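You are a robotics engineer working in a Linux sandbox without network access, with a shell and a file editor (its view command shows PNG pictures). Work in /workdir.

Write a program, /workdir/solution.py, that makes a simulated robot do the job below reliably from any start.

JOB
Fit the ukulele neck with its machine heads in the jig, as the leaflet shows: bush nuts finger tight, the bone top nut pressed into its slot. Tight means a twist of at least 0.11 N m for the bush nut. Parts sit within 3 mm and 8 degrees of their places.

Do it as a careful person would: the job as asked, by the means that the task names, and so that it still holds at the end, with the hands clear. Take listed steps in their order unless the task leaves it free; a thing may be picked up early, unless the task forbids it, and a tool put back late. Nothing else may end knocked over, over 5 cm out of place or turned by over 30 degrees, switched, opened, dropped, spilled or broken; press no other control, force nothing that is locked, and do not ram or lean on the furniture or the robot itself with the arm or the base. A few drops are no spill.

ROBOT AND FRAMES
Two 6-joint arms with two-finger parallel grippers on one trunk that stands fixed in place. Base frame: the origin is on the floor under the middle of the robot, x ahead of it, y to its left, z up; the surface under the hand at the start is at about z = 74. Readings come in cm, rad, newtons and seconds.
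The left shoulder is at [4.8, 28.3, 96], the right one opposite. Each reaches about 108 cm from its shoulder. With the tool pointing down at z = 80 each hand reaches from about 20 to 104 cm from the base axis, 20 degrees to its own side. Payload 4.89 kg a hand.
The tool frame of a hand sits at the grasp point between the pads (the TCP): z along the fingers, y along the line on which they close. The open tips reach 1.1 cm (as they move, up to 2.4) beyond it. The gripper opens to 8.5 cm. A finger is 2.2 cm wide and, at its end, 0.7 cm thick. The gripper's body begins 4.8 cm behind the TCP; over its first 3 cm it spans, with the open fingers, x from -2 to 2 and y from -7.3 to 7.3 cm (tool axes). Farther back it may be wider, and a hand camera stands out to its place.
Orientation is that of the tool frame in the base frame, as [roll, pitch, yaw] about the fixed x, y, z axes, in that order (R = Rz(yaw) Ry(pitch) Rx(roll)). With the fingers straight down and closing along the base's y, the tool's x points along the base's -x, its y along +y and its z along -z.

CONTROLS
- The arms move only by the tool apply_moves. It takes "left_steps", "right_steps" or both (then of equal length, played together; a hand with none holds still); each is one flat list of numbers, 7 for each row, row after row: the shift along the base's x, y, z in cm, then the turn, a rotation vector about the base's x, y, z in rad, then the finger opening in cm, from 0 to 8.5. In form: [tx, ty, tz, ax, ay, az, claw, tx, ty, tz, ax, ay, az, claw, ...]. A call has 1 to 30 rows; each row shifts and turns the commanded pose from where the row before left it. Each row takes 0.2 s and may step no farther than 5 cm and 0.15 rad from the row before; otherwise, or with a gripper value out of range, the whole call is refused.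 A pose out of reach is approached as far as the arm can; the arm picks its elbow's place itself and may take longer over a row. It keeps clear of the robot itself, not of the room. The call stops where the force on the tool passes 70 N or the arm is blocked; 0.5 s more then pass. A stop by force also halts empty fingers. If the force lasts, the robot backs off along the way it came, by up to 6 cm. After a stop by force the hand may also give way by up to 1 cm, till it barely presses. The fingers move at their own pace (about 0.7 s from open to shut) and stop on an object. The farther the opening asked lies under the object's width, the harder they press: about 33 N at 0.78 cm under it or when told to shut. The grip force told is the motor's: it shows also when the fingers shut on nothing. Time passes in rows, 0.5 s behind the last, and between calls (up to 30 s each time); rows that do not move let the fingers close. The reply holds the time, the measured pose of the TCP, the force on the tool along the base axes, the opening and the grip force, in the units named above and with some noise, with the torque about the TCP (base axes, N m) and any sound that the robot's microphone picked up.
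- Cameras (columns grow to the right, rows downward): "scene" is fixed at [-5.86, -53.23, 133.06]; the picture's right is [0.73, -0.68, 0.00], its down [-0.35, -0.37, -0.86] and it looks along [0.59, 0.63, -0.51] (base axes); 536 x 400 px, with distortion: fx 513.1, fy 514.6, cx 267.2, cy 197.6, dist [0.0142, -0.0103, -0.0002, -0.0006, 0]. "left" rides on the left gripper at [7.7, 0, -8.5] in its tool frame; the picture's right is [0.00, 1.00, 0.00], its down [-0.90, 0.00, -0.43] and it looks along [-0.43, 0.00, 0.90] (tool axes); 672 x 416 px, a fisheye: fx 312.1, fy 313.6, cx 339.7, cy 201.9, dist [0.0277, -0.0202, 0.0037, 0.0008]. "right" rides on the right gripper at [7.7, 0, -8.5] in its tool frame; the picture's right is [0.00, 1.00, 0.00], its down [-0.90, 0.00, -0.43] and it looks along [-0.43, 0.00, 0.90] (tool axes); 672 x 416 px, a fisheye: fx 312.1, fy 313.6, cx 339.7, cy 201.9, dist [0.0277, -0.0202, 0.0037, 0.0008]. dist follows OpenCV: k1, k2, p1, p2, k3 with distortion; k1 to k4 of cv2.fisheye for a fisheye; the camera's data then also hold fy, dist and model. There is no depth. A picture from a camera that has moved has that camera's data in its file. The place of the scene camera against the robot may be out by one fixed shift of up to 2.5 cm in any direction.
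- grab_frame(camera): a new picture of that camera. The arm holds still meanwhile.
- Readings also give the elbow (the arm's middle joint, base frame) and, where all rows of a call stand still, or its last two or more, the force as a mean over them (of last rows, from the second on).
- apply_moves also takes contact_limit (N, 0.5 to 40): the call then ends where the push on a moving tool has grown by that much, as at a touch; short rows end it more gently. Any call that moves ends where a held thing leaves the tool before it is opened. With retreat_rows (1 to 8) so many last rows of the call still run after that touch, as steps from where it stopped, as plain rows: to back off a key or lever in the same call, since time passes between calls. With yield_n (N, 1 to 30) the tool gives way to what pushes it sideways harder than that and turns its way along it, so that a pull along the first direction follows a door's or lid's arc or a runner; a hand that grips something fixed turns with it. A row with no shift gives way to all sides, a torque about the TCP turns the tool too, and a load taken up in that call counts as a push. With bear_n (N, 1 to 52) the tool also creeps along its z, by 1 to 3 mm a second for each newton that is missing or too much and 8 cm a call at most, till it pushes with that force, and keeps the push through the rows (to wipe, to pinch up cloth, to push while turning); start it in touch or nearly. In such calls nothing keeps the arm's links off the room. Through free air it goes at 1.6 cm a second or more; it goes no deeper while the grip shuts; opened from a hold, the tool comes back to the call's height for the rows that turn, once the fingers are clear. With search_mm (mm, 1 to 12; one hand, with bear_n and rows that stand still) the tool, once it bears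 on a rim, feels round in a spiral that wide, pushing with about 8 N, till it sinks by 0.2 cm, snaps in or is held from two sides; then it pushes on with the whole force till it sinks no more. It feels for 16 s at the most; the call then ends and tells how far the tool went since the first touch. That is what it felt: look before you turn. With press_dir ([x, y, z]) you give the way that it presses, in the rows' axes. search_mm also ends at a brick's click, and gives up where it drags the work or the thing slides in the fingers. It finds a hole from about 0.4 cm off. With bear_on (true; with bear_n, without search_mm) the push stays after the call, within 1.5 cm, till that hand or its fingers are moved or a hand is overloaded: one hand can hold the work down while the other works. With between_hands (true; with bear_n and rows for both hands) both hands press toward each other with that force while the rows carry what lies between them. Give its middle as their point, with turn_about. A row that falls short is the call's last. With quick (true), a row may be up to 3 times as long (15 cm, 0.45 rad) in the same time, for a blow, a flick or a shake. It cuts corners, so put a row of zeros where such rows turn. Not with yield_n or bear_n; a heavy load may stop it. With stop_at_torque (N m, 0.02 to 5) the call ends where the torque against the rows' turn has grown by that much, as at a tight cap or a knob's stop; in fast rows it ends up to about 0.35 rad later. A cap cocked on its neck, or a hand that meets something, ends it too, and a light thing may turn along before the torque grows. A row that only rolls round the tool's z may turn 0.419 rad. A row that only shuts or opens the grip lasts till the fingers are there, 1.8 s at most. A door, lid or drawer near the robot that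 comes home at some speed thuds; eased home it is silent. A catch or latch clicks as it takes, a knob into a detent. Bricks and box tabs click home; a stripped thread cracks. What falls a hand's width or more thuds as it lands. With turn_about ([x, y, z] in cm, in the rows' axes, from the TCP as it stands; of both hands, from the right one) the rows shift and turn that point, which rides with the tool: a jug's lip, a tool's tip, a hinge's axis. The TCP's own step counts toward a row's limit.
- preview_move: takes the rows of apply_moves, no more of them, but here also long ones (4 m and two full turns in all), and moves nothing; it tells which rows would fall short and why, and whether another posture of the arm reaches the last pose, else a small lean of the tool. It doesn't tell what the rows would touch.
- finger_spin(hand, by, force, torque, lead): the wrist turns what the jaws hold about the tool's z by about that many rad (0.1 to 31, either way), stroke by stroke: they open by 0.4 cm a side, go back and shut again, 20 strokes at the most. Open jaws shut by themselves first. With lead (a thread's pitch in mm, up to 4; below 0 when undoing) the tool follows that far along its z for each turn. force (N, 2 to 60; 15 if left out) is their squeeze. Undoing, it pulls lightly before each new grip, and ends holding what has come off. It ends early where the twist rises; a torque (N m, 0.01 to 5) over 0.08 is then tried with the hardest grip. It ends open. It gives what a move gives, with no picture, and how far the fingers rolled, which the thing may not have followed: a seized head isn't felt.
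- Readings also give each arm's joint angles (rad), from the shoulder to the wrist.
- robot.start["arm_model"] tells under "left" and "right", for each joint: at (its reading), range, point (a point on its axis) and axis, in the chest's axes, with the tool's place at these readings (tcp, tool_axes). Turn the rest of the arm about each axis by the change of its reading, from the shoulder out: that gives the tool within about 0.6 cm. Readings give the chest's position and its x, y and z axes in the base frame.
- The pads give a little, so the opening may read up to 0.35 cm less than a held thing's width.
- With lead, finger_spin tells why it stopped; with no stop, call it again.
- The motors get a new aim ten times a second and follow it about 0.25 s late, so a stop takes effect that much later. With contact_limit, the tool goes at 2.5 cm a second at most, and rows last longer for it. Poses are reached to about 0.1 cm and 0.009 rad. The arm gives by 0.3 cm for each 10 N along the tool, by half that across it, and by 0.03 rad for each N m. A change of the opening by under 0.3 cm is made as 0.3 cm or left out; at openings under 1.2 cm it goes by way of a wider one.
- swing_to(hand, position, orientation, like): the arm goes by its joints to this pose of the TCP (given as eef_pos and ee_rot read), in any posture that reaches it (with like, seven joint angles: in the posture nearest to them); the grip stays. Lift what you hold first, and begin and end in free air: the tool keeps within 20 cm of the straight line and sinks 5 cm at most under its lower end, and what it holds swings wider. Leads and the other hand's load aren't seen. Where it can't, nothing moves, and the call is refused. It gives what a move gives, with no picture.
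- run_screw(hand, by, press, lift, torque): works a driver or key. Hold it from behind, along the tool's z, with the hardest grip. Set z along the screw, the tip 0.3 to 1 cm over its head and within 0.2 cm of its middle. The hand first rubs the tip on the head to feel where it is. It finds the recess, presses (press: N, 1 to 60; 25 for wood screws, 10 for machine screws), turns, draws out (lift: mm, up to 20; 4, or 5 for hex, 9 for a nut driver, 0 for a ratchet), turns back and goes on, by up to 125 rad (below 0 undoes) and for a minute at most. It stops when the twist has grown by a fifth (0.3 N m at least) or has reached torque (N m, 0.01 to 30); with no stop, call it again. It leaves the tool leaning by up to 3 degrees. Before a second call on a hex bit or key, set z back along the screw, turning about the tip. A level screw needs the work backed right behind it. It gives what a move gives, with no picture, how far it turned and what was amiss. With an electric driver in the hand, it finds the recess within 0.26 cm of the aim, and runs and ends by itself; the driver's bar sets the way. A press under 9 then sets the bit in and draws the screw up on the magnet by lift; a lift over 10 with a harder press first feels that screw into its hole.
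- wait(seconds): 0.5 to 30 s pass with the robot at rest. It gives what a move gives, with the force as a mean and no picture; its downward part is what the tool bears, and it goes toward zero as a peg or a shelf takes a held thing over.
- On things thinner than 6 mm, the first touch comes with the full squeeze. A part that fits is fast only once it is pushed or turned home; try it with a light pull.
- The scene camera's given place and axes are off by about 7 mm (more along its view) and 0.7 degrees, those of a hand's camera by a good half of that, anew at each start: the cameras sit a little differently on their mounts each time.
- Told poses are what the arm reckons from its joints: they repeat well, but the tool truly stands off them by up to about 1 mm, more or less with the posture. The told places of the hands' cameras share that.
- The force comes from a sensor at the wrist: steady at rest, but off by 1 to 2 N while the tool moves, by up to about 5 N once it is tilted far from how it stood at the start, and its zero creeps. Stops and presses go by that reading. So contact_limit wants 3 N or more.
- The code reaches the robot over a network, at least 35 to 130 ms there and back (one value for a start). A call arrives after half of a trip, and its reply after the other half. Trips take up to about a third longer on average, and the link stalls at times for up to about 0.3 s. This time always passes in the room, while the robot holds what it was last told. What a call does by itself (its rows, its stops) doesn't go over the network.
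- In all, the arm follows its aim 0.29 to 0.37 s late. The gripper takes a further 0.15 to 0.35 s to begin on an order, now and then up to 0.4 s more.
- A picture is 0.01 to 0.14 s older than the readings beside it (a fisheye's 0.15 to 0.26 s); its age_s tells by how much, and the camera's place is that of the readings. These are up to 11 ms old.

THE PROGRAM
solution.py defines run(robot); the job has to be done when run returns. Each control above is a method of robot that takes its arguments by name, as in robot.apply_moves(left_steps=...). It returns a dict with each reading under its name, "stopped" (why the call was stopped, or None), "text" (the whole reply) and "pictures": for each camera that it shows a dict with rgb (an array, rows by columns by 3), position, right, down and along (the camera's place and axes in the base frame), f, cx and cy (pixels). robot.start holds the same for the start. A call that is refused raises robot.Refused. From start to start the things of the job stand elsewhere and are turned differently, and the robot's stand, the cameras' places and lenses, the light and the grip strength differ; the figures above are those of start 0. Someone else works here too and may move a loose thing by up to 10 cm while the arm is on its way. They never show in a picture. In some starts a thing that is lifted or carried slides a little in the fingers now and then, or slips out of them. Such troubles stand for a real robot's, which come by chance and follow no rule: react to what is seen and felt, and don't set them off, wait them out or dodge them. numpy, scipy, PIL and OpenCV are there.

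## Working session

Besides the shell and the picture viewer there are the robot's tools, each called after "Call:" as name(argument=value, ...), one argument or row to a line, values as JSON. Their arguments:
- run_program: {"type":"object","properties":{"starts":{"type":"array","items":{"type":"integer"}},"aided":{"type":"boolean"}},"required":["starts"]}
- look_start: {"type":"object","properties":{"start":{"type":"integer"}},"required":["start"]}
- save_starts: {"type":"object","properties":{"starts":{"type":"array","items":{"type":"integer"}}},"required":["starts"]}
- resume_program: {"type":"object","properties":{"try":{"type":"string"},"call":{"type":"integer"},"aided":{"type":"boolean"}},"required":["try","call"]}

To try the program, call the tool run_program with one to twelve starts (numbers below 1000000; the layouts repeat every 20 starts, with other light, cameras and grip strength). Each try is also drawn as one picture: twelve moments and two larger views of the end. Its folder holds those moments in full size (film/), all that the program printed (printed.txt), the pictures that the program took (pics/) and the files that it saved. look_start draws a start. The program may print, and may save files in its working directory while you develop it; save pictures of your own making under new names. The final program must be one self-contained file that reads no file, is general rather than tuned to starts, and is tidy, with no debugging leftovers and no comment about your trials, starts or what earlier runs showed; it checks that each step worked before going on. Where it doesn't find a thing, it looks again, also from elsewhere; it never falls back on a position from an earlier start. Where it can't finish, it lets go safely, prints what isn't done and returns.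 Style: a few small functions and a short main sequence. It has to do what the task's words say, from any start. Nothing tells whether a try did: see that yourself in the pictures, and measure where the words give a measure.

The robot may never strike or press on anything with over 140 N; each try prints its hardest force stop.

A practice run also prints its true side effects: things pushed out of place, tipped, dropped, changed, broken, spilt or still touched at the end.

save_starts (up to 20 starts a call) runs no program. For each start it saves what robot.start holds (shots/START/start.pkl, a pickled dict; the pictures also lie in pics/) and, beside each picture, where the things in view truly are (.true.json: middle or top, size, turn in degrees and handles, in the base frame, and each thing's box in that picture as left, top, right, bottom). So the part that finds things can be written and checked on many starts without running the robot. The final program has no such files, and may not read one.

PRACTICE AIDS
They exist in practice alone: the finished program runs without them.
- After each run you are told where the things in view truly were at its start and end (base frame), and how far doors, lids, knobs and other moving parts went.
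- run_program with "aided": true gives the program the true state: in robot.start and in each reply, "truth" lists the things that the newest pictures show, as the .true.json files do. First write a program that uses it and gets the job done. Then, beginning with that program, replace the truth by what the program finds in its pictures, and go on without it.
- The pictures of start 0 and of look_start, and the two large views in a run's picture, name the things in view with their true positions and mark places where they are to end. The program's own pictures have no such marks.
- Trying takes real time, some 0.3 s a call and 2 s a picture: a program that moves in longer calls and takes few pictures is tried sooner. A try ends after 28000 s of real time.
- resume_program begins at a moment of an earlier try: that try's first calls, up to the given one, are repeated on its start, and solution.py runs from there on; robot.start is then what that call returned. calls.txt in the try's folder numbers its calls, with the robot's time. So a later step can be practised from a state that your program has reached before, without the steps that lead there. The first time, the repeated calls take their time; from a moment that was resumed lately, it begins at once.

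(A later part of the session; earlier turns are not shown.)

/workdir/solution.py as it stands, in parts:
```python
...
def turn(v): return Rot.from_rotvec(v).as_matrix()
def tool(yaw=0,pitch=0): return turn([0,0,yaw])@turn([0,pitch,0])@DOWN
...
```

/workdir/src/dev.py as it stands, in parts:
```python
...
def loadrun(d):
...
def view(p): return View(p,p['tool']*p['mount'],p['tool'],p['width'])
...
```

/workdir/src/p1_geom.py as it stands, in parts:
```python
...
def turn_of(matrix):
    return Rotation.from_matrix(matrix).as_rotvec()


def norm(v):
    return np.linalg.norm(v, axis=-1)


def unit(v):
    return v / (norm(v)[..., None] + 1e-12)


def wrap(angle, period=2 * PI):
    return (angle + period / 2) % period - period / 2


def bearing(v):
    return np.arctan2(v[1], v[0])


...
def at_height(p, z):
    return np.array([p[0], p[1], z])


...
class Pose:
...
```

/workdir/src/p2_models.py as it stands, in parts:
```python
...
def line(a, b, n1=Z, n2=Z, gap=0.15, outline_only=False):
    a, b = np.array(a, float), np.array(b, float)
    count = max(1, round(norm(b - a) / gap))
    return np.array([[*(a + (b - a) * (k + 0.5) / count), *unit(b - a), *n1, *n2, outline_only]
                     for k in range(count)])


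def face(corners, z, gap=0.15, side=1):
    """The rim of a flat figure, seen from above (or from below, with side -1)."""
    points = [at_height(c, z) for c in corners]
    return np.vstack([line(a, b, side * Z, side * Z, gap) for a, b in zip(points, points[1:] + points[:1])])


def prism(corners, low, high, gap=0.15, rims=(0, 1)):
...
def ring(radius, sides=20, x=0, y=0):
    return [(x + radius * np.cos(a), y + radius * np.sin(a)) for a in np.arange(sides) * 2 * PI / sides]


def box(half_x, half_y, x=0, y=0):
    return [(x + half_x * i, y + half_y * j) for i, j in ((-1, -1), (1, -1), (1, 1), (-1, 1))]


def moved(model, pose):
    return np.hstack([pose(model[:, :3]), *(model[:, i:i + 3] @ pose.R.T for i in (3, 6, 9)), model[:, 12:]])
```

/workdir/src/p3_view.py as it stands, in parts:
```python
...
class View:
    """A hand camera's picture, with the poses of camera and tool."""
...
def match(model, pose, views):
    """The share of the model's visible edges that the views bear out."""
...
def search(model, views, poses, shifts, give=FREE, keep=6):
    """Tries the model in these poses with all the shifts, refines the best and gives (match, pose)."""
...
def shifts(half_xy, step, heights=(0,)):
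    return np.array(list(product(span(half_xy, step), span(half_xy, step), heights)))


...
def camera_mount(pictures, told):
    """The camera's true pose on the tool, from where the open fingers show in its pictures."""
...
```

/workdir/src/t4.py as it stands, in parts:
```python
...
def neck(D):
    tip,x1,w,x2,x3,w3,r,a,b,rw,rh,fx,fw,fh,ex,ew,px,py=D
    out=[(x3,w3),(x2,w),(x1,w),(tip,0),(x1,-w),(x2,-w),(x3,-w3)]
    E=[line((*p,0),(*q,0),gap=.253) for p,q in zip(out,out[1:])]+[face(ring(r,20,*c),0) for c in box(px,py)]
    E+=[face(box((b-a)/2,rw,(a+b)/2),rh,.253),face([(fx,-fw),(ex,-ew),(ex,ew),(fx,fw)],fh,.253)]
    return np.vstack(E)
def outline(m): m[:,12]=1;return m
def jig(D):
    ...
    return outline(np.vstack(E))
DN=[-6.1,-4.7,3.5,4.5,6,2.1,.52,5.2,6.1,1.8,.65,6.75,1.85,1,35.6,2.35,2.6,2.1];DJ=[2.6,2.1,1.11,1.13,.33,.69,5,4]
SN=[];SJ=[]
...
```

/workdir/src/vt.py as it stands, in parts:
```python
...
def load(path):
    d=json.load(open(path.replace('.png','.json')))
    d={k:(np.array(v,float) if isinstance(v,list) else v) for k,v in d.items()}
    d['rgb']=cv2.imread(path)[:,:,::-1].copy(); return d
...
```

View /workdir/v/b.png

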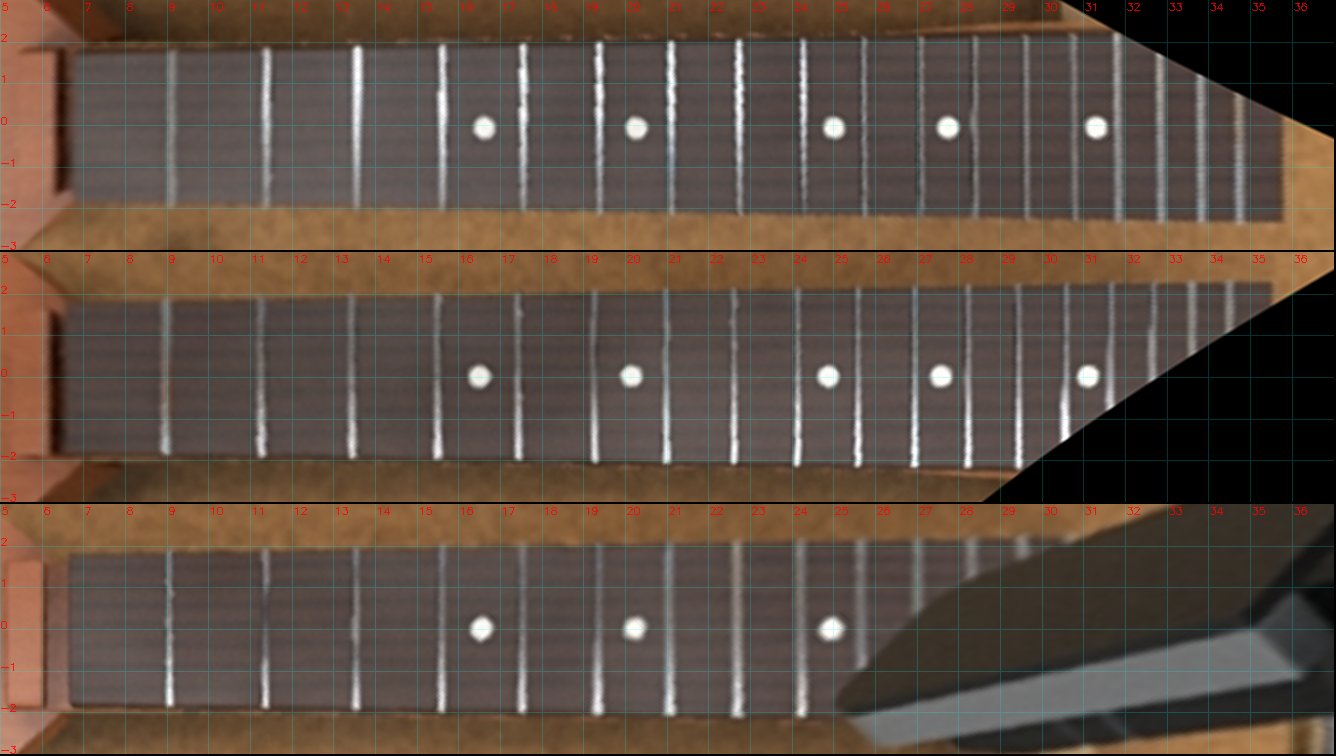

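```bash
cd /workdir && python3 - <<'E'
s=open('src/t4.py').read()
s=s.replace("fh,ex,ew,px,py=D","fh,ex,ew,px,py,d1,d2,d3,d4,d5,dr=D").replace("    return np.vstack(E)\ndef outline","    return np.vstack(E+[face(ring(dr,12,x),fh) for x in(d1,d2,d3,d4,d5)])\ndef outline").replace("2.35,2.6,2.1]","2.35,2.6,2.1,16.45,20.1,24.8,27.5,31.05,.28]")
open('src/t4.py','w').write(s)
E
python3 src/t4.py | tail -2; python3 - <<'E'
import pickle
d=pickle.load(open('/workdir/shots/0/start.pkl','rb'));print(d.keys());print(d['arm_model']['left']);print({k:v for k,v in d['pictures']['left'].items() if k!='rgb'})
E
```

```text
D [-5.944 -4.553  3.506  4.409  5.992  2.092  0.492  5.044  5.936  1.756  0.603  6.598  1.804  0.939 35.579  2.301  2.604  2.099 16.502 20.141 24.865 27.581 31.113  0.257] [0.626 0.682 0.654 0.635]
D [2.597 2.097 1.147 1.139 0.327 0.707 4.984 3.982] [0.788 0.775 0.805 0.801 0.778 0.826 0.708]
dict_keys(['stopped', 'text', 'time', 'left_eef_pos', 'left_ee_rot', 'left_ft_force', 'left_torque', 'left_grip_width', 'left_gripper_force', 'left_joint angles', 'left_elbow', 'right_eef_pos', 'right_ee_rot', 'right_ft_force', 'right_torque', 'right_grip_width', 'right_gripper_force', 'right_joint angles', 'right_elbow', 'chest position', 'chest axes', 'pictures', 'arm_model'])
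{'at': [0.08849, 0.28414, 0.0, 1.63502, 1.91899, 1.5708, 0.08814], 'range': [[-2.96706, 2.96706], [-1.65806, 1.95477], [0.0, 0.0], [0.03491, 2.86234], [-1.15192, 4.76475], [-2.96706, 2.96706], [-3.05433, 3.05433]], 'point': [[6.0, 42.0, 0.0], [4.78, 28.25, 0.0], [4.78, 28.25, 0.0], [17.81, 40.25, 40.8], [54.51, 37.0, 27.42], [53.39, 24.35, 27.42], [63.35, 23.46, 17.42]], 'axis': [[0.0, 0.0, -1.0], [0.0883, 0.9961, 0.0], [0.0, 0.0, 0.0], [0.0883, 0.9961, 0.0], [-0.0883, -0.9961, 0.0], [0.9961, -0.0883, -0.0002], [0.0002, 0.0, 1.0]], 'slides': [False, False, False, False, False, False, False], 'tcp': [63.34, 23.46, 3.21], 'tool_axes': [[-1.0, 0.0003, 0.0002], [0.0003, 1.0, 0.0], [-0.0002, 0.0, -1.0]]}
{'position': array([ 55.63,  23.44, 107.71]), 'right': array([-4.e-04,  1.e+00, -7.e-04]), 'down': array([9.034e-01, 6.000e-04, 4.288e-01]), 'along': array([ 4.288e-01, -4.000e-04, -9.034e-01]), 'f': 312.1, 'cx': 339.7, 'cy': 201.9, 'fy': 313.6, 'dist': array([ 0.0277, -0.0202,  0.0037,  0.0008]), 'model': 'fisheye', 'age_s': 0.191}
```

```bash
cd /workdir && cat >> src/p2_models.py <<'E'
def outline(model):
    return np.hstack([model[:, :12], np.ones((len(model), 1))])


def walls(corners, height_x, height_y):
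    """The outline of upright walls; those that face along x and along y differ in height."""
    points = [at_height(c, 0) for c in corners]
    return outline(np.vstack([line(a + h * Z, b + h * Z, Z if h else -Z, unit(np.cross(b - a, Z)), 0.2)
                              for a, b in zip(points, points[1:] + points[:1])
                              for h in (0, height_x if a[0] == b[0] else height_y)]))


# Jig and neck: x runs toward the heel from the middle of the four pockets or holes.
GRID = [np.array([x, y, 0]) for x, y in box(2.6, 2.1)]
JIG = np.vstack([walls(box(1.145, 1.14, x, y)[::-1], 0.7, 0.33) for x, y, _ in GRID] + [walls(box(4.98, 3.98), 0.7, 0.55)])
HEADSTOCK = [(5.99, 2.09), (4.41, 3.5), (-4.55, 3.5), (-5.95, 0), (-4.55, -3.5), (4.41, -3.5), (5.99, -2.09)]
NECK = np.vstack([line((*a, 0), (*b, 0), gap=0.25) for a, b in zip(HEADSTOCK, HEADSTOCK[1:])]
                 + [face(ring(0.495, 20, x, y), 0) for x, y, _ in GRID]
                 + [face(box(0.445, 1.76, 5.49), 0.6, 0.25), face([(6.6, -1.8), (35.6, -2.3), (35.6, 2.3), (6.6, 1.8)], 0.94, 0.3)]
                 + [face(ring(0.257, 12, x), 0.94) for x in (16.5, 20.14, 24.86, 27.58, 31.11)])
# Machine head: x runs along the key from the middle of its underside.
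BUTTON = [(3.3 + 0.67 * np.cos(a), 0.67 * np.sin(a) + 0.26 * np.sign(np.sin(a)) - 0.49) for a in (np.arange(16) + 0.5) * PI / 8]
HEAD = np.vstack([face(box(0.98, 0.98), 1.07), face(BUTTON, 0.82), prism(ring(0.47), 1.3, 3, rims=()),
                  prism(ring(0.28), 3.3, 4.5, rims=(1,)),
                  moved(prism(ring(0.133, 20, -0.82, -0.49), 1.3, 2.6, rims=()), Pose(R=turn(PI / 2 * Y)))])
NUT = np.vstack([prism(ring(0.927, 6), -0.44, 0.44), face(ring(0.495), 0.44), face(ring(0.495), -0.44, side=-1)])
WASHER = np.vstack([prism(ring(0.95, 32), -0.1, 0.1, rims=(1,)), face(ring(0.52), 0.1)])
BONE = prism(box(0.29, 1.79), -0.55, 0.55)


E
cat > src/p4_hand.py <<'E'
# ---------------------------------------------------------------- the hands

OPEN = 8.5
TABLE = 74.0
TRAVEL = 88.0


def pointing(yaw, pitch=0):
    """The tool's axes with the fingers down and, at yaw 0, the camera on the robot's side."""
    return turn(yaw * Z) @ turn(pitch * Y) @ np.diag([-1, 1, -1])


class Hand:
    def __init__(self, robot, side):
        self.robot, self.side, self.claw = robot, side, OPEN
        self.base = at_height(robot.start["arm_model"][side]["point"][0], 0)
        self.note(robot.start)

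    def note(self, reply):
        self.reply, self.stopped = reply, reply["stopped"]
        self.pose = Pose(reply[f"{self.side}_eef_pos"], Rotation.from_euler("xyz", reply[f"{self.side}_ee_rot"]).as_matrix())
        self.width = reply[f"{self.side}_grip_width"]

    def distance(self, point):
        return norm(at_height(point, 0) - self.base)

    def heading(self, point):
        return bearing(point - self.base)

    def wrist(self, pose):
        """The last joint's turn from its middle at a tool pose."""
        return wrap(bearing(pose.R[:, 1]) - PI / 2 - self.heading(pose.p))

    def rows(self, rows, **options):
        for i in range(0, len(rows), 30):
            steps = [float(v) for row in rows[i:i + 30] for v in (*row, self.claw)]
            self.note(self.robot.apply_moves(**{f"{self.side}_steps": steps}, **options))
            if self.stopped:
                break

    def go(self, target, step=4.5, rest=0, **options):
        """Moves straight to the target, turning the way round that the wrist allows."""
        first, last = (self.heading(pose.p) + self.wrist(pose) for pose in (self.pose, target))
        start = turn(-first * Z) @ self.pose.R
        lean = turn_of(turn(-last * Z) @ target.R @ start.T)
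        count = int(max(norm(target.p - self.pose.p) / step, (abs(last - first) + norm(lean)) / 0.145)) + 1
        axes = [turn((first + (last - first) * k) * Z) @ turn(lean * k) @ start for k in np.linspace(0, 1, count + 1)]
        rows = [np.r_[(target.p - self.pose.p) / count, turn_of(b @ a.T)] for a, b in zip(axes, axes[1:])]
        self.rows(rows + [np.zeros(6)] * rest, **options)

    def miss(self, target):
        return norm(target.p - self.pose.p) + 3 * norm(turn_of(target.R @ self.pose.R.T))

    def settle(self, target, within=0.05):
        for _ in range(6):
            self.go(target, rest=2)
            if self.miss(target) < within:
                break

    def travel(self, target, height=TRAVEL):
        """Goes up, across and down to the target."""
        if self.pose.p[2] < height - 0.5:
            self.go(Pose(at_height(self.pose.p, height), self.pose.R), 2)
        self.go(Pose(at_height(target.p, max(height, target.p[2])), target.R))
        self.go(target, 2, rest=2)

    def feel(self, shift, step=0.15, limit=3):
        """Moves gently by the shift and tells how much of it a touch has cut off."""
        target = self.pose + shift
        self.go(target, step, contact_limit=limit)
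        return (target.p - self.pose.p) @ unit(shift)

    def grip(self, claw):
        self.claw = claw
        self.rows([np.zeros(6)] * 2)

    def park(self):
        self.travel(Pose((45, 1.2 * self.base[1], 100), pointing(0)), 95)

    def picture(self):
        return self.robot.grab_frame(camera=self.side)["pictures"][self.side]

    def look(self):
        return View(self.picture(), self.pose * self.mount, self.pose, self.width)


E
cat > src/x0.py <<'E'
# ---- dev helpers
import pickle, time, os
np.set_printoptions(suppress=True,precision=3,linewidth=200)
Pose.__repr__=lambda s:f"<{s.p.round(2)} yaw {np.degrees(s.yaw):.1f} tilt {np.degrees(s.tilt):.1f}>"
def spread(step,most):
    out=[np.eye(3)]
    for t in np.arange(step,most+1e-6,step):
        n=round(2*PI*np.sin(t)/step);out+=[turn(t*np.array([*c,0])) for c in ring(1,n)]
    return out
ROT={'head':[turn(a*Z) for a in np.arange(72)*PI/36],'nut':[R@turn(a*Z) for R in spread(PI/10,PI/2) for a in(0,PI/9,-PI/9)],'washer':spread(.2,.6),
 'bone':[turn(a*Z)@turn(b*X)@turn(c*Y) for a in np.arange(24)*PI/24 for b in(-.4,-.2,0,.2,.4) for c in(0,PI/2)]}
MOD=dict(head=HEAD,nut=NUT,washer=WASHER,bone=BONE)
TRUTH={}
def watch(robot):
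    g=robot.grab_frame
    def grab(camera):
        r=g(camera=camera);TRUTH['now']=r.get('truth',[]);return r
    robot.grab_frame=grab
def truth(name): return [t for t in TRUTH['now'] if name in t['name']]
def ptruth(name): print('   truth',name,[(t['centre'],t['yaw'],t['tilt']) for t in truth(name)])
def told(h,pic): return h.pose.inverse*Pose(pic['position'],Rotation.from_matrix(np.array([pic['right'],pic['down'],pic['along']]).T).as_matrix())
def around(h,c,z=84):
    V=[];k=1 if h.wrist(h.pose)<0 else -1
    for i,yaw in enumerate((-1.6*k,0,1.6*k)):
        T=Pose(at_height(c,z),pointing(h.heading(c)+yaw))
        h.go(T,rest=2) if i else h.travel(T)
        V.append(h.look())
    return V
def txt(h): print('   ',h.side,'t',h.reply['time'],h.pose,'w',h.width,'F',h.reply[h.side+'_ft_force'],'T',h.reply[h.side+'_torque'],'stop',h.stopped)
def savev(name,V): pickle.dump([dict(rgb=v.rgb,f=v.focal[0],fy=v.focal[1],cx=v.centre[0],cy=v.centre[1],dist=v.lens[-2::-1],cam=(v.camera.p,v.camera.R),tool=(v.tool.p,v.tool.R),width=v.width) for v in V],open(name+'.pkl','wb'))
def savestate(hands,**kw): pickle.dump(dict(mount={h.side:(h.mount.p,h.mount.R) for h in hands},jig={h.side:(h.jig.p,h.jig.R) for h in hands},**kw),open('state.pkl','wb'))
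def loadstate(robot,d):
    S=pickle.load(open(f'/workdir/runs/{d}/state.pkl','rb'));watch(robot);H=[Hand(robot,s) for s in('left','right')]
    for h in H: h.mount=Pose(*S['mount'][h.side]);h.jig=Pose(*S['jig'][h.side])
    return H
E
cat > src/x1.py <<'E'
def run(robot):
    watch(robot);L,R=Hand(robot,'left'),Hand(robot,'right');J0=Pose([64,9.6,75.2],turn(-PI/2*Z))
    L.park()
    for h in (R,L):
        pic=robot.start['pictures'][h.side];h.mount=told(Hand(robot,h.side),pic)
        V=around(h,J0.p);q,m=camera_mount([dict(pic,rgb=v.rgb) for v in V]+[pic],h.mount);h.mount=m
        for v in V: v.camera=v.tool*m
        q2,h.jig=search(JIG,V,[J0],shifts(.4,.1),LEVEL);print(h.side,q,q2,h.jig)
        if h is R: h.park()
    savestate([L,R])
    h=L
    for k,(x,y,yaw) in enumerate([(49.7,.7,-60),(52.2,16.6,-58),(50.1,26,55),(60.1,23,54)]):
        c=np.array([x,y,74])-1.5*turn(np.radians(yaw+90)*Z)@X
        for _ in range(3):
            V=around(h,c);q,P=search(HEAD,V,[Pose(c,R_) for R_ in ROT['head']],shifts(.8,.1),LEVEL);print('head',k,q,P)
            if q>.45: break
            t=min(truth('machine'),key=lambda t:norm(t['centre']-c));c=at_height(t['centre'],74)-1.5*turn(np.radians(t['yaw']+90)*Z)@X
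        G=h.jig*Pose(GRID[k],turn(np.sign(GRID[k][1])*PI/2*Z))
        opts=[Pose((0,0,2+2.43),pointing(PI+d)) for d in(0,.4,-.4,.8,-.8)]
        g=[g for g in opts if max(abs(h.wrist(P*g)),abs(h.wrist(G*g)))<2.9][0]
        h.claw=2.6;T=P*g
        for i in range(4): h.go(T+3*Z,rest=2);print('   settle',(T+3*Z).p-h.pose.p,turn_of(T.R@h.pose.R.T))
        print('  feel',h.feel(-3*Z,.4));h.settle(T);print('  miss',h.miss(T));h.grip(0);txt(h)
        held=h.pose.inverse*P;h.go(h.pose+5*Z,1,rest=2);v=h.look();P2=fit(HEAD,h.pose*held,[v],(.3,.3,.02,.05,.05,.2));print('  in hand',held,h.pose.inverse*P2,match(HEAD,P2,[v]));txt(h)
        h.travel(G*held.inverse+2*Z);v2=h.look();P2=fit(HEAD,h.pose*held,[v2],(.3,.3,.02,.05,.05,.2));held=h.pose.inverse*P2;print('  in hand',held,match(HEAD,P2,[v2]),'jig',fit(JIG,h.jig,[v2],(1,1,.002,.001,.001,.5)));savev(f'inhand{k}',[v,v2])
        T=G*held.inverse;h.settle(T+1*Z);print('  miss',h.miss(T+Z));print('  feel',h.feel(-1.3*Z,.1));txt(h);print('  at',h.pose*held,G)
        h.grip(2.2);h.go(h.pose+5*Z,1);h.claw=OPEN
    V=around(h,h.jig.p,85);savev('heads',V);ptruth('machine')
    for k in range(4):
        G=h.jig*Pose(GRID[k],turn(np.sign(GRID[k][1])*PI/2*Z));P=fit(HEAD,G,V,LEVEL);print(G.inverse*P,match(HEAD,P,V))
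E
cat > build.sh <<'E'
#!/bin/bash
# build.sh [extra parts]: concatenates the source parts into solution.py
cd /workdir/src; cat p[0-9]_*.py "$@" > ../solution.py; python3 -m py_compile ../solution.py
E
chmod +x build.sh; ./build.sh x0.py x1.py; python3 - <<'E'
import sys;sys.path.insert(0,'/workdir/src')
from dev import *
LOG,TR=loadrun('runs/006_start0');V=[view(p) for p in LOG if p['tag']=='jig' and p['side']=='left'][:3]
print(search(JIG,V,[Pose([64,9.6,75.2],turn(-PI/2*Z))],shifts(.4,.1),LEVEL),len(JIG),len(NECK),len(HEAD))
E
```

```text
(np.float64(0.7025617468066058), <[63.98  9.59 75.24] yaw -90.0 tilt 0.0>) 712 515 670
```

Call:
run_program(
  starts=[0],
  aided=true,
)

```text
start 0: the program ran to its end; ended at 257 s after 162 calls; force stops 0; side effects: none; picture: runs/007_start0/film.png
truly, at the start (base frame, cm): ukulele neck middle [41.0, -5.2, 76.7], turned -90.0 degrees; machine head middle [60.1, 23.0, 76.3], turned 54.0 degrees; bush washer middle [53.3, -7.5, 75.7], turned -90.0 degrees; machine head middle [52.2, 16.6, 76.3], turned -58.0 degrees; bush washer middle [53.3, -11.7, 75.7], turned -90.0 degrees; machine head middle [50.1, 26.0, 76.3], turned 55.0 degrees; bush washer middle [53.3, -15.9, 75.7], turned -90.0 degrees; machine head middle [49.7, 0.7, 76.3], turned -60.0 degrees; bush washer middle [53.3, -20.1, 75.7], turned -90.0 degrees; bush nut middle [34.4, -1.8, 74.4], turned -151.0 degrees; bush nut middle [35.4, 2.8, 74.4], turned -4.0 degrees; bush nut middle [48.7, 11.0, 74.4], turned -80.0 degrees; bush nut middle [52.0, -4.2, 74.9], turned -76.0 degrees; bone top nut middle [57.0, -30.0, 74.5], turned -153.0 degrees; address label middle [58.8, 34.0, 81.5], turned -90.0 degrees; label feeder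 middle [63.1, 34.0, 77.7], turned -90.0 degrees
truly, at the end (base frame, cm): ukulele neck middle [41.0, -5.2, 76.7], turned -90.0 degrees; machine head middle [67.5, 12.0, 77.5], turned -90.0 degrees; bush washer middle [53.3, -7.5, 75.7], turned -90.0 degrees; machine head middle [60.5, 7.2, 77.5], turned 90.0 degrees; bush washer middle [53.3, -11.7, 75.7], turned -90.0 degrees; machine head middle [67.6, 6.8, 77.4], turned -89.0 degrees; bush washer middle [53.3, -15.9, 75.7], turned -90.0 degrees; machine head middle [60.5, 12.4, 77.5], turned 89.0 degrees; bush washer middle [53.3, -20.1, 75.7], turned -90.0 degrees; bush nut middle [34.4, -1.8, 74.4], turned -151.0 degrees; bush nut middle [35.4, 2.8, 74.4], turned -4.0 degrees; bush nut middle [48.7, 11.0, 74.4], turned -80.0 degrees; bush nut middle [52.0, -4.2, 74.9], turned -76.0 degrees; bone top nut middle [57.0, -30.0, 74.5], turned -153.0 degrees; leaflet middle [85.8, -0.9, 87.3], turned -99.0 degrees; address label middle [58.8, 34.0, 81.5], turned -90.0 degrees
truly, parts that move: blue mailer right outer wall turns from 90 (shut) to 0 (open) degrees: -0 at the start, -0 to -0 on the way, -0 at the end; blue mailer right wall top turns from 90 (shut) to 0 (open) degrees: -0 at the start, -0 to -0 on the way, -0 at the end
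04999999999998049
  miss 0.10183877310107434
    left t 166.2 <[51.16 25.12 78.32] yaw 145.2 tilt 179.9> w 0.96 F [-0.1, 0.2, 0.4] T [-0.04, -0.01, 0.01] stop None
  in hand <[-0.03 -0.08  4.36] yaw -0.2 tilt 179.9> <[ 0.02 -0.1   4.36] yaw 1.0 tilt 177.9> 0.561103728821212
    left t 168.4 <[51.13 25.12 83.35] yaw 145.2 tilt 179.9> w 0.96 F [-0.1, -0.2, -0.3] T [0.01, 0.0, 0.01] stop None
  in hand <[ 0.19 -0.05  4.37] yaw -4.1 tilt 173.3> 0.5799448170140323 jig <[64.01  9.58 75.25] yaw -89.8 tilt 0.0>
  miss 0.07850964611136611
  feel 0.3499999999997251
    left t 186.4 <[66.49  6.94 79.69] yaw -4.4 tilt 173.3> w 0.96 F [0.0, 0.5, -0.3] T [-0.09, -0.1, 0.05] stop stopped in row 12 (left hand): the force on the tool changed by as much as was asked; the commanded pose now lies on the row's line, as far along as the tool got
  at <[66.17  7.   75.33] yaw -0.3 tilt 0.2> <[66.1   6.98 75.25] yaw 0.0 tilt 0.0>
head 3 0.673333938913876 <[61.19 22.04 73.93] yaw 144.7 tilt 0.0>
   settle [0.006 0.067 0.021] [ 0.    -0.006 -0.006]
   settle [0.016 0.067 0.021] [0.001 0.006 0.003]
   settle [ 0.026 -0.103  0.031] [-0.006  0.001  0.003]
   settle [-0.044 -0.063 -0.079] [ 0.007  0.    -0.006]
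  feel -0.04999999999998049
  miss 0.1270544009143133
    left t 221.6 <[61.18 22.1  78.29] yaw 144.7 tilt 179.8> w 0.96 F [0.2, -0.7, -0.1] T [0.09, 0.03, 0.0] stop None
  in hand <[-0.05 -0.06  4.36] yaw 0.1 tilt 179.8> <[ 0.03 -0.02  4.35] yaw 0.2 tilt 179.0> 0.6008894252673966
    left t 223.9 <[61.15 22.08 83.33] yaw 144.7 tilt 179.8> w 0.96 F [0.4, 0.4, -0.6] T [-0.07, 0.07, 0.0] stop None
  in hand <[ 0.12 -0.06  4.36] yaw 0.9 tilt 175.4> 0.5586489238022078 jig <[64.03  9.58 75.25] yaw -89.8 tilt 0.0>
  miss 0.10066758670291595
  feel 0.9299999999992772
    left t 240.8 <[66.32 12.2  80.16] yaw 0.7 tilt 175.7> w 0.96 F [-0.8, 0.1, 0.0] T [0.06, -0.09, 0.03] stop stopped in row 7 (left hand): the force on the tool changed by as much as was asked; the commanded pose now lies on the row's line, as far along as the tool got
  at <[66.12 12.19 75.8 ] yaw -0.1 tilt 0.4> <[66.1  12.18 75.25] yaw 0.0 tilt 0.0>
   truth machine [([67.5, 12.0, 77.5], -90.0, 0), ([60.5, 7.2, 77.5], 90.0, 0), ([67.6, 6.8, 77.4], -89.0, 9), ([60.5, 12.4, 77.5], 89.0, 0)]
<[-0.01 -0.   -0.06] yaw -0.4 tilt 0.0> 0.6466797610118125
<[ 0.03 -0.04 -0.07] yaw 0.3 tilt 0.0> 0.6411038900960762
<[-0.09 -0.06 -0.2 ] yaw 2.1 tilt 0.0> 0.37183694235174275
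<[-0.04 -0.03 -0.06] yaw 0.1 tilt 0.0> 0.6085362397503664
```

```bash
cd /workdir && head -48 runs/007_start0/printed.txt | cut -c1-150 | grep -v "left t"; sed -n 20,34p runs/007_start0/calls.txt | cut -c1-250; ls runs/007_start0
```

```text
right 0.8777552553677577 0.792483836996559 <[63.99  9.61 75.22] yaw -89.9 tilt 0.0>
left 0.8837531717288302 0.7929703723918194 <[64.    9.58 75.25] yaw -90.0 tilt 0.0>
head 0 0.7080790513630415 <[48.39  0.15 73.96] yaw 29.9 tilt 0.0>
   settle [-0.002 -0.034 -0.019] [-0.002  0.001  0.   ]
   settle [-0.002 -0.034 -0.019] [-0.002  0.001  0.   ]
   settle [-0.022 -0.034  0.111] [0.011 0.002 0.   ]
   settle [ 0.048  0.026 -0.029] [-0.002  0.001  0.   ]
  feel -0.06999999999998405
  miss 0.07530720048802601
  in hand <[-0.04  0.04  4.39] yaw -0.0 tilt 179.5> <[0.07 0.02 4.39] yaw -0.1 tilt 177.6> 0.5304285409461176
  in hand <[0.01 0.08 4.39] yaw -0.8 tilt 177.9> 0.5471488315284554 jig <[63.98  9.61 75.25] yaw -90.0 tilt 0.0>
  miss 0.0872597786876607
  feel 0.32999999999974444
  at <[61.82 12.22 75.22] yaw -179.9 tilt 0.1> <[61.9  12.18 75.25] yaw -180.0 tilt 0.0>
head 1 0.6788365132450604 <[50.84 16.05 73.95] yaw 31.7 tilt 0.0>
   settle [-0.046  0.031  0.013] [ 0.001 -0.005  0.   ]
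   settle [ 0.064 -0.019  0.013] [ 0.002  0.007 -0.001]
   settle [-0.016 -0.019 -0.027] [ 0.001 -0.005  0.   ]
   settle [-0.006 -0.009 -0.027] [-0.004  0.001  0.   ]
  feel -0.04999999999998049
  miss 0.046861848095947636
  in hand <[0.01 0.01 4.41] yaw -0.0 tilt 179.9> <[0.15 0.06 4.41] yaw -0.9 tilt 176.6> 0.6081417309807079
  in hand <[ 0.06 -0.17  4.4 ] yaw 8.9 tilt 179.3> 0.6032479703288343 jig <[63.98  9.58 75.25] yaw -90.0 tilt 0.0>
  miss 0.12128228000414276
  feel 0.8999999999992991
  at <[61.89  6.99 75.86] yaw 179.9 tilt 0.4> <[61.9   6.98 75.25] yaw -180.0 tilt 0.0>
head 2 0.7140006400181321 <[51.14 25.05 73.96] yaw 145.4 tilt 0.0>
   settle [-0.01  -0.016 -0.044] [0.001 0.    0.003]
   settle [ 0.    -0.026  0.036] [0.001 0.    0.003]
   settle [ 0.01  -0.036 -0.074] [-0.     0.001 -0.006]
   settle [0.09  0.024 0.046] [-0.     0.001  0.003]
  feel -0.04999999999998049
  miss 0.10183877310107434
  in hand <[-0.03 -0.08  4.36] yaw -0.2 tilt 179.9> <[ 0.02 -0.1   4.36] yaw 1.0 tilt 177.9> 0.561103728821212
  in hand <[ 0.19 -0.05  4.37] yaw -4.1 tilt 173.3> 0.5799448170140323 jig <[64.01  9.58 75.25] yaw -89.8 tilt 0.0>
  miss 0.07850964611136611
  feel 0.3499999999997251
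  at <[66.17  7.   75.33] yaw -0.3 tilt 0.2> <[66.1   6.98 75.25] yaw 0.0 tilt 0.0>
head 3 0.673333938913876 <[61.19 22.04 73.93] yaw 144.7 tilt 0.0>
20 38.1 s apply_moves
21 39.8 s apply_moves
22 41.4 s apply_moves
23 41.5 s grab_frame
24 44.9 s apply_moves
25 45.0 s grab_frame
26 48.4 s apply_moves
27 48.5 s grab_frame
28 50.7 s apply_moves
29 52.0 s apply_moves
30 53.2 s apply_moves
31 54.5 s apply_moves
32 56.7 s apply_moves
33 58.0 s apply_moves
34 59.2 s apply_moves
calls.txt
film
film.png
heads.pkl
inhand0.pkl
inhand1.pkl
inhand2.pkl
inhand3.pkl
pics
printed.txt
solution.py
state.pkl
```

```bash
cd /workdir && wc runs/00[345]*/printed.txt; cat runs/005_start0/solution.py | tail -32; head -70 runs/005_start0/printed.txt | cut -c1-150
```

```text
   40   360  2451 runs/003_start0/printed.txt
   44   797  4353 runs/004_start0/printed.txt
  118  1770 10866 runs/005_start0/printed.txt
  202  2927 17670 total
        rep=s.rep;print(tag,s.p,Rot.from_matrix(s.R@DOWN).as_rotvec(),rep['stopped'],rep['time'],rep[s.side+'_ft_force'],rep[s.side+'_grip_width'])
    def rows(s,rows,**kw):
        s.take(s.r.apply_moves(**{s.side+'_steps':[float(x) for r in rows for x in r]},**kw))
    def go(s,p,R=None,claw=None,step=4,rest=0,**kw):
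        R=s.R if R is None else R
        if claw is not None: s.claw=claw
        d=np.array(p)-s.p; w=Rot.from_matrix(R@s.R.T).as_rotvec()
        n=int(max(1,np.ceil(np.linalg.norm(d)/step),np.ceil(np.linalg.norm(w)/.14)))
        s.rows([list(d/n)+list(w/n)+[s.claw]]*n+[[0]*6+[s.claw]]*rest,**kw); s.say(str(np.round(p,2)))
    def cam(s,c,R):
        return s.go(np.array(c)-R@np.array([7.7,0,-8.5]),R)
def run(robot):
    L=H(robot,'left');R=H(robot,'right')
    L.go([45,50,105])
    for i in range(3): R.go([64,-8,85],tool())
    for i in range(2): R.rows([[0]*6+[8.5]]);R.say('still')
    for d in [.03]*4+[-.03]*6+[.1,.1,-.1,-.1]:
        R.rows([[d,d,0,0,0,0,8.5]]);R.say(f'step {d}')
    for i in range(4): R.go([64,-4,82],tool(.5))
    for i in range(4): R.go([64,-8,82],tool(0))
    for w in [8.5,5,3.5,2.5,1.6,.6,0]:
        R.go([64,-8,78.3],tool(),claw=w,rest=4)
        robot.grab_frame(camera='right')
        R.go([64,-8,75.5],step=.15,contact_limit=3)
        R.take(robot.wait(seconds=.5));R.say('wait')
        if w==0: print(R.rep['text'])
    R.go([64,-8,78.3])
    R.go([64,-8,75.5],step=.5,contact_limit=3);print(R.rep['text'])
    R.take(robot.wait(seconds=.5));R.say('wait')
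    R.rows([[0]*6+[0]]*5,bear_n=10);print(R.rep['text'])
    R.go([64,-8,85])
    print(robot.preview_move(right_steps=[10,45,0,0,0,0,0]))
[ 45  50 105] [ 44.97  50.02 104.97] [-0.004 -0.004 -0.001] None 2.4 [0.3, -0.4, 0.1] 8.51
[64 -8 85] [63.98 -8.   84.97] [-0.004  0.003 -0.   ] None 4.7 [-0.3, 0.3, 0.3] 8.51
[64 -8 85] [64.   -8.02 85.01] [ 0.001 -0.    -0.   ] None 5.5 [-0.3, 0.3, 0.2] 8.51
[64 -8 85] [64.   -8.02 85.01] [ 0.001 -0.    -0.   ] None 6.3 [-0.2, 0.1, 0.2] 8.51
still [64.   -8.02 85.01] [ 0.001 -0.    -0.   ] None 7.2 [-0.3, 0.1, 0.0] 8.51
still [64.   -8.02 85.01] [ 0.001 -0.    -0.   ] None 8.0 [-0.4, 0.4, 0.3] 8.51
step 0.03 [64.07 -7.93 85.01] [ 0.001 -0.    -0.   ] None 8.8 [-0.4, 0.0, 0.5] 8.51
step 0.03 [64.07 -7.93 85.02] [ 0.001 -0.    -0.   ] None 9.7 [-0.3, 0.1, 0.5] 8.51
step 0.03 [64.17 -7.89 85.02] [ 0.001 -0.    -0.   ] None 10.5 [-0.3, 0.2, 0.2] 8.51
step 0.03 [64.17 -7.89 85.02] [ 0.001 -0.    -0.   ] None 11.4 [-0.3, 0.2, 0.3] 8.51
step -0.03 [64.17 -7.89 85.02] [ 0.001 -0.    -0.   ] None 12.2 [-0.4, 0.1, 0.3] 8.51
step -0.03 [64.08 -7.93 85.01] [ 0.001 -0.    -0.   ] None 13.1 [-0.1, 0.0, -0.3] 8.51
step -0.03 [64.09 -7.93 85.01] [ 0.001 -0.    -0.   ] None 13.9 [-0.3, -0.2, -0.2] 8.51
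step -0.03 [64.09 -7.93 85.01] [ 0.001 -0.    -0.   ] None 14.8 [-0.2, 0.0, -0.3] 8.51
step -0.03 [64.03 -8.04 85.05] [ 0.001 -0.    -0.   ] None 15.6 [-0.3, -0.2, -0.3] 8.51
step -0.03 [64.03 -8.04 85.04] [ 0.001 -0.    -0.   ] None 16.4 [-0.4, 0.0, -0.5] 8.51
step 0.1 [64.07 -7.95 85.02] [ 0.001 -0.    -0.   ] None 17.3 [-0.3, -0.3, 0.2] 8.51
step 0.1 [64.17 -7.86 85.05] [ 0.001 -0.    -0.   ] None 18.1 [-0.4, -0.3, 0.0] 8.51
step -0.1 [64.1  -7.93 85.04] [ 0.001 -0.    -0.   ] None 18.9 [-0.6, -0.3, -0.5] 8.51
step -0.1 [64.01 -8.03 85.03] [ 0.001 -0.    -0.   ] None 19.8 [-0.6, -0.1, 0.2] 8.51
[64 -4 82] [63.96 -3.97 81.97] [ 0.003 -0.004  0.505] None 21.2 [0.2, 0.1, 0.2] 8.51
[64 -4 82] [63.97 -4.   81.97] [ 0.002 -0.003  0.501] None 22.2 [-0.2, 0.0, 0.0] 8.51
[64 -4 82] [64.06 -4.07 82.01] [-0.002  0.005  0.492] None 23.0 [-0.2, -0.4, 0.0] 8.51
[64 -4 82] [63.97 -3.98 82.01] [ 0.002 -0.003  0.505] None 23.9 [0.2, 0.2, 0.0] 8.51
[64 -8 82] [64.01 -7.97 82.07] [0.002 0.    0.004] None 25.3 [0.1, 0.4, 0.1] 8.51
[64 -8 82] [64.01 -7.95 82.03] [ 0.002  0.002 -0.005] None 26.2 [-0.2, -0.1, 0.2] 8.51
[64 -8 82] [64.01 -8.06 81.95] [ 0.002 -0.    -0.005] None 27.0 [-0.5, 0.2, -0.3] 8.51
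[64 -8 82] [63.94 -8.   82.03] [-0.012 -0.     0.004] None 27.9 [-0.1, 0.1, -0.3] 8.51
[64.  -8.  78.3] [64.   -7.95 78.31] [0.005 0.    0.004] None 29.5 [-0.6, -0.3, 0.7] 8.51
[64.  -8.  75.5] [64.04 -7.97 76.31] [0.004 0.    0.004] stopped in row 16 (right hand): the force on the tool changed by as much as was asked; the co
wait [64.04 -7.97 76.31] [0.005 0.    0.004] None 34.4 [-0.5, 0.1, 0.5] 8.51
[64.  -8.  78.3] [63.96 -8.01 78.26] [ 0.004  0.002 -0.006] None 36.1 [-0.6, 1.0, -0.6] 5.05
[64.  -8.  75.5] [63.99 -8.   77.3 ] [ 0.004  0.002 -0.006] stopped in row 9 (right hand): the force on the tool changed by as much as was asked; the 
wait [63.99 -8.   77.31] [ 0.004  0.002 -0.006] None 39.6 [-0.7, 0.2, 0.4] 5.05
[64.  -8.  78.3] [63.97 -8.02 78.29] [-0.002 -0.005  0.004] None 41.2 [-0.1, 0.0, 0.2] 3.53
[64.  -8.  75.5] [63.98 -8.02 77.51] [-0.002 -0.005  0.004] stopped in row 8 (right hand): the force on the tool changed by as much as was asked; the 
wait [63.98 -8.02 77.51] [-0.002 -0.005  0.004] None 44.5 [-0.7, -0.3, 0.3] 3.53
[64.  -8.  78.3] [64.04 -7.95 78.27] [-0.002  0.007  0.004] None 46.2 [-0.9, 0.3, -0.5] 2.51
[64.  -8.  75.5] [64.07 -7.96 77.6 ] [-0.002  0.007  0.004] stopped in row 7 (right hand): the force on the tool changed by as much as was asked; the 
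wait [64.07 -7.96 77.6 ] [-0.002  0.007  0.004] None 49.2 [0.0, 0.2, 0.4] 2.51
[64.  -8.  78.3] [63.98 -8.03 78.26] [-0.002 -0.005 -0.006] None 50.8 [0.0, -0.8, -0.2] 1.65
[64.  -8.  75.5] [63.98 -8.03 77.63] [-0.002 -0.005 -0.006] stopped in row 6 (right hand): the force on the tool changed by as much as was asked; the 
wait [63.98 -8.03 77.63] [-0.002 -0.005 -0.006] None 53.8 [0.0, -0.1, -0.5] 1.65
[64.  -8.  78.3] [63.98 -7.99 78.28] [0.004 0.002 0.004] None 55.5 [-0.1, -0.2, 0.3] 0.69
[64.  -8.  75.5] [63.96 -8.01 77.62] [0.004 0.002 0.004] stopped in row 7 (right hand): the force on the tool changed by as much as was asked; the com
wait [63.96 -8.01 77.62] [0.004 0.002 0.004] None 58.6 [-0.6, -0.2, 0.7] 0.69
[64.  -8.  78.3] [64.08 -8.01 78.26] [-0.002 -0.005 -0.006] None 60.3 [-1.3, 0.3, -0.1] 0.0
[64.  -8.  75.5] [64.09 -8.03 77.61] [-0.002 -0.004 -0.006] stopped in row 7 (right hand): the force on the tool changed by as much as was asked; the 
wait [64.09 -8.03 77.61] [-0.002 -0.005 -0.006] None 63.3 [-0.5, 0.2, 0.1] 0.0
time: 63.3
left_eef_pos: [44.97, 50.01, 104.97]
left_ee_rot: [3.142, 0.0, 3.141]
left_ft_force: [-0.3, 0.1, 0.0]
left_mean force: [-0.31, 0.25, -0.11]
left_torque: [-0.04, -0.04, 0.01]
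left_grip_width: 8.51
left_gripper_force: 0.1
left_joint angles: [-0.546, -0.26, 0.0, 2.033, 1.773, 1.571, -0.546]
left_elbow: [-3.0, 35.7, 137.12]
right_eef_pos: [64.09, -8.03, 77.61]
right_ee_rot: [-3.14, 0.005, 3.136]
right_ft_force: [-0.5, 0.2, 0.1]
right_mean force: [-0.84, 0.28, 0.44]
right_torque: [-0.02, -0.08, 0.0]
right_grip_width: 0.0
right_gripper_force: 26.7
right_joint angles: [0.33, 0.696, 0.0, 1.628, 2.328, 1.574, 0.335]
right_elbow: [31.61, -32.49, 128.61]
chest position: [0.01, 0.0, 96.02]
chest axes: [[1.0, 0.0, 0.0], [0.0, 1.0, 0.0], [0.0, 0.0, 1.0]]
```

```bash
cd /workdir && cat > src/x2.py <<'E'
def run(robot):
    h=Hand(robot,'right');rng=np.random.default_rng(0);log=[];C=h.pose
    def do(tag,rows):
        nonlocal C
        for r in rows: C=Pose(C.p+r[:3],turn(r[3:])@C.R)
        h.rows(rows);log.append((tag,np.sum(rows,0),h.pose.p-C.p,turn_of(h.pose.R@C.R.T),h.pose.p,turn_of(h.pose.R@pointing(0).T)))
    z=np.zeros(6)
    do('go',[np.r_[1,2,-2,0,0,0]]*8)
    for i in range(25): do('x',[np.r_[.015,0,0,0,0,0]])
    for i in range(12): do('x',[np.r_[-.015,0,0,0,0,0]])
    for i in range(20): do('ry',[np.r_[0,0,0,0,.0015,0]])
    for i in range(8): do('ry',[np.r_[0,0,0,0,-.0015,0]])
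    for i in range(14): do('big',[np.r_[rng.uniform(-.5,.5,3),0,0,0]])
    for i in range(14): d=np.r_[rng.uniform(-.3,.3,3),0,0,0];do('slow',[d/10]*10)
    for i in range(14): do('bigrot',[np.r_[rng.uniform(-.5,.5,3),rng.uniform(-.03,.03,3)]])
    pickle.dump(log,open('log.pkl','wb'))
E
./build.sh x0.py x2.py
```

```text
(no output)
```

Call:
run_program(
  starts=[0],
  aided=true,
)

```text
start 0: the program ran to its end; ended at 118 s after 108 calls; force stops 0; side effects: none; picture: runs/008_start0/film.png
truly, at the start (base frame, cm): ukulele neck middle [41.0, -5.2, 76.7], turned -90.0 degrees; machine head middle [60.1, 23.0, 76.3], turned 54.0 degrees; bush washer middle [53.3, -7.5, 75.7], turned -90.0 degrees; machine head middle [52.2, 16.6, 76.3], turned -58.0 degrees; bush washer middle [53.3, -11.7, 75.7], turned -90.0 degrees; machine head middle [50.1, 26.0, 76.3], turned 55.0 degrees; bush washer middle [53.3, -15.9, 75.7], turned -90.0 degrees; machine head middle [49.7, 0.7, 76.3], turned -60.0 degrees; bush washer middle [53.3, -20.1, 75.7], turned -90.0 degrees; bush nut middle [34.4, -1.8, 74.4], turned -151.0 degrees; bush nut middle [35.4, 2.8, 74.4], turned -4.0 degrees; bush nut middle [48.7, 11.0, 74.4], turned -80.0 degrees; bush nut middle [52.0, -4.2, 74.9], turned -76.0 degrees; bone top nut middle [57.0, -30.0, 74.5], turned -153.0 degrees; address label middle [58.8, 34.0, 81.5], turned -90.0 degrees; label feeder middle [63.1, 34.0, 77.7], turned -90.0 degrees
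truly, at the end (base frame, cm): ukulele neck middle [41.0, -5.2, 76.7], turned -90.0 degrees; machine head middle [60.1, 23.0, 76.3], turned 54.0 degrees; bush washer middle [53.3, -7.5, 75.7], turned -90.0 degrees; machine head middle [52.2, 16.6, 76.3], turned -58.0 degrees; bush washer middle [53.3, -11.7, 75.7], turned -90.0 degrees; machine head middle [50.1, 26.0, 76.3], turned 55.0 degrees; bush washer middle [53.3, -15.9, 75.7], turned -90.0 degrees; machine head middle [49.7, 0.7, 76.3], turned -60.0 degrees; bush washer middle [53.3, -20.1, 75.7], turned -90.0 degrees; bush nut middle [34.4, -1.8, 74.4], turned -151.0 degrees; bush nut middle [35.4, 2.8, 74.4], turned -4.0 degrees; bush nut middle [48.7, 11.0, 74.4], turned -80.0 degrees; bush nut middle [52.0, -4.2, 74.9], turned -76.0 degrees; bone top nut middle [57.0, -30.0, 74.5], turned -153.0 degrees; address label middle [58.8, 34.0, 81.5], turned -90.0 degrees; fittings board middle [51.5, -16.5, 74.8], turned -90.0 degrees
```

```bash
cd /workdir && python3 - <<'E'
import pickle,numpy as np
L=pickle.load(open('runs/008_start0/log.pkl','rb'));prev=None
f=lambda v,k:' '.join('%4d'%round(x*k) for x in v)
for t,d,e,r,p,w in L:
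    now=np.r_[p*100,w*1000]
    if prev is None or abs(now-prev).max()>1.5 or t not in('x','ry'): print('%-6s'%t,'cmd',f(d[:3],100),'| err',f(e,100),'|',f(r,1000),'| moved',f(now-prev,1) if prev is not None else '')
    prev=now
E
```

```text
go     cmd  800 1600 -1600 | err   -2    9    1 |   -2    0    0 | moved 
x      cmd    2    0    0 | err   -5    5    1 |    0    0    0 | moved   -1   -4    0    2    0    0
x      cmd    2    0    0 | err   -3   -4   -1 |    0    0    0 | moved    8   -9   -2    0    0    0
x      cmd    2    0    0 | err   -6    4    1 |    0    0    0 | moved    6    8    2    0    0    0
x      cmd    2    0    0 | err   -7    5   -1 |    0    0    0 | moved    0    1   -2    0    0    0
x      cmd    2    0    0 | err   -8   -2    3 |    0    0    0 | moved    8   -7    4    0    0    0
x      cmd   -2    0    0 | err   -7    5    0 |    0    0    0 | moved   -3    7   -2    0    0    0
ry     cmd    0    0    0 | err   -5    6    1 |    1    6   -1 | moved    0    0    0    1   13   -1
ry     cmd    0    0    0 | err   -2    6    1 |    1    6    0 | moved    2    0    0    0   12    1
big    cmd   14  -23  -46 | err  -12    4    4 |    1    7    0 | moved    3  -24  -43    0    0    0
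big    cmd  -48   31   41 | err   -5    1   -8 |   -1    7    0 | moved  -41   28   29   -2    0    0
big    cmd   11   23    4 | err  -12   -1    3 |   -1    7    0 | moved    4   21   16    0    0    0
big    cmd   44   32  -50 | err   -6    2    0 |   -1    7    0 | moved   49   35  -53    0    0    0
big    cmd   36  -47   23 | err  -10    1   -1 |    1    7    0 | moved   32  -48   22    2    0    0
big    cmd  -32   36    4 | err   -8   -4   -4 |   -1    7    0 | moved  -31   32    1   -2    0    0
big    cmd  -20   -8  -47 | err   -9   -3   -1 |   -1    7    0 | moved  -21   -7  -44    0    0    0
big    cmd  -38   17   15 | err   -7    1   -3 |   -1    7    0 | moved  -35   21   13    0    0    0
big    cmd   12  -12   50 | err   -3   -1    4 |    1    7    0 | moved   15  -14   56    2    0    0
big    cmd   48   19   15 | err   -8   -5   -5 |   -1    7    0 | moved   43   15    6   -2    0    0
big    cmd   19  -11  -36 | err   -4    0    2 |    1    7    0 | moved   23   -6  -29    2    0    0
big    cmd   22    3  -19 | err   -4    5    0 |   -1    7    0 | moved   22    7  -21   -2    0    0
big    cmd   -1   39   43 | err   -6   -2    0 |   -1    7    0 | moved   -3   32   43    0    0    0
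big    cmd  -14    7  -18 | err   -6    5   -5 |   -1    7    0 | moved  -14   14  -22    0    0    0
slow   cmd    6  -10   -7 | err    4   -2   -5 |    1    7    0 | moved   15  -16   -7    2    0    0
slow   cmd   23  -16    7 | err   -5    4   -2 |    1    7    0 | moved   15  -11   10    0    0    0
slow   cmd  -25   20   17 | err    5   -3   -1 |    1    7    0 | moved  -15   13   19    0    0    0
slow   cmd  -16   23  -26 | err   -1   -5    2 |    1    7    0 | moved  -22   21  -24    0    0    0
slow   cmd  -10  -21   -3 | err    2   -6   -3 |    1    7    0 | moved   -7  -22   -8    0    0    0
slow   cmd   18  -16  -27 | err   -2   -3    3 |    1    7    0 | moved   14  -13  -21    0    0    0
slow   cmd   -6  -18  -25 | err   -1   -7    0 |    1    7    0 | moved   -5  -22  -27    0    0    0
slow   cmd    5  -12   10 | err  -12   -1   -1 |    1    7    0 | moved   -6   -7    9    0    0    0
slow   cmd  -18   27   -8 | err   -8   -1   -3 |   -1    7    0 | moved  -14   27  -10   -2    0    0
slow   cmd  -24    8   26 | err   -7   -3    0 |    1    7    0 | moved  -22    6   29    2    0    0
slow   cmd   -4   27    0 | err   -5   -3    2 |    1    7    0 | moved   -2   27    2    0    0    0
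slow   cmd   -4    7   30 | err   -3    6    1 |    1    7    0 | moved   -3   16   28    0    0    0
slow   cmd   27   -2   15 | err    5    3   11 |    1    7    0 | moved   35   -5   26    0    0    0
slow   cmd    0    2   17 | err    4    1   17 |    1    7    0 | moved   -1    0   23    0    0    0
bigrot cmd   -9   23   21 | err   -1    4   11 |    2    0    3 | moved  -13   26   15   27  -30   17
bigrot cmd   43   47  -49 | err    2    7   10 |    1    5   -4 | moved   45   50  -49   20   34   20
bigrot cmd  -35   47   39 | err    7    2   10 |    0    0    3 | moved  -30   42   39   18   -7   -9
bigrot cmd   30   42  -23 | err    0    4   12 |   -3    3   -5 | moved   24   44  -22    0    1   18
bigrot cmd  -46   23   11 | err    4    0   12 |    0    1   -2 | moved  -42   20   12  -25   11  -27
bigrot cmd   26    1   43 | err    2    3   14 |   -2   -3    3 | moved   23    4   44  -28   16  -22
bigrot cmd  -16   -7   47 | err    7    4   12 |    2    6    0 | moved  -10   -6   45    8   -5  -18
bigrot cmd   39  -27  -38 | err   -4    5   10 |    0   -1   -3 | moved   28  -26  -39  -15   -2    0
bigrot cmd   31    6  -21 | err   -4    1   11 |   -2   -1   -1 | moved   31    2  -21   -7   19    9
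bigrot cmd   46  -13    5 | err    4   10   11 |    0    3    1 | moved   53   -4    6    8   25  -19
bigrot cmd   -9   41  -46 | err    4    0   13 |    1    2   -1 | moved   -9   30  -44   19   -6   18
bigrot cmd  -49  -13  -42 | err    0    4   10 |   -2   -4    3 | moved  -53   -9  -45    6  -19   17
bigrot cmd   44  -37   36 | err    6    5   12 |    0    3   -1 | moved   51  -36   38  -25    0   -9
bigrot cmd   -1   48   28 | err    5    3   12 |   -1    5   -5 | moved   -3   45   28  -13  -12   18
```

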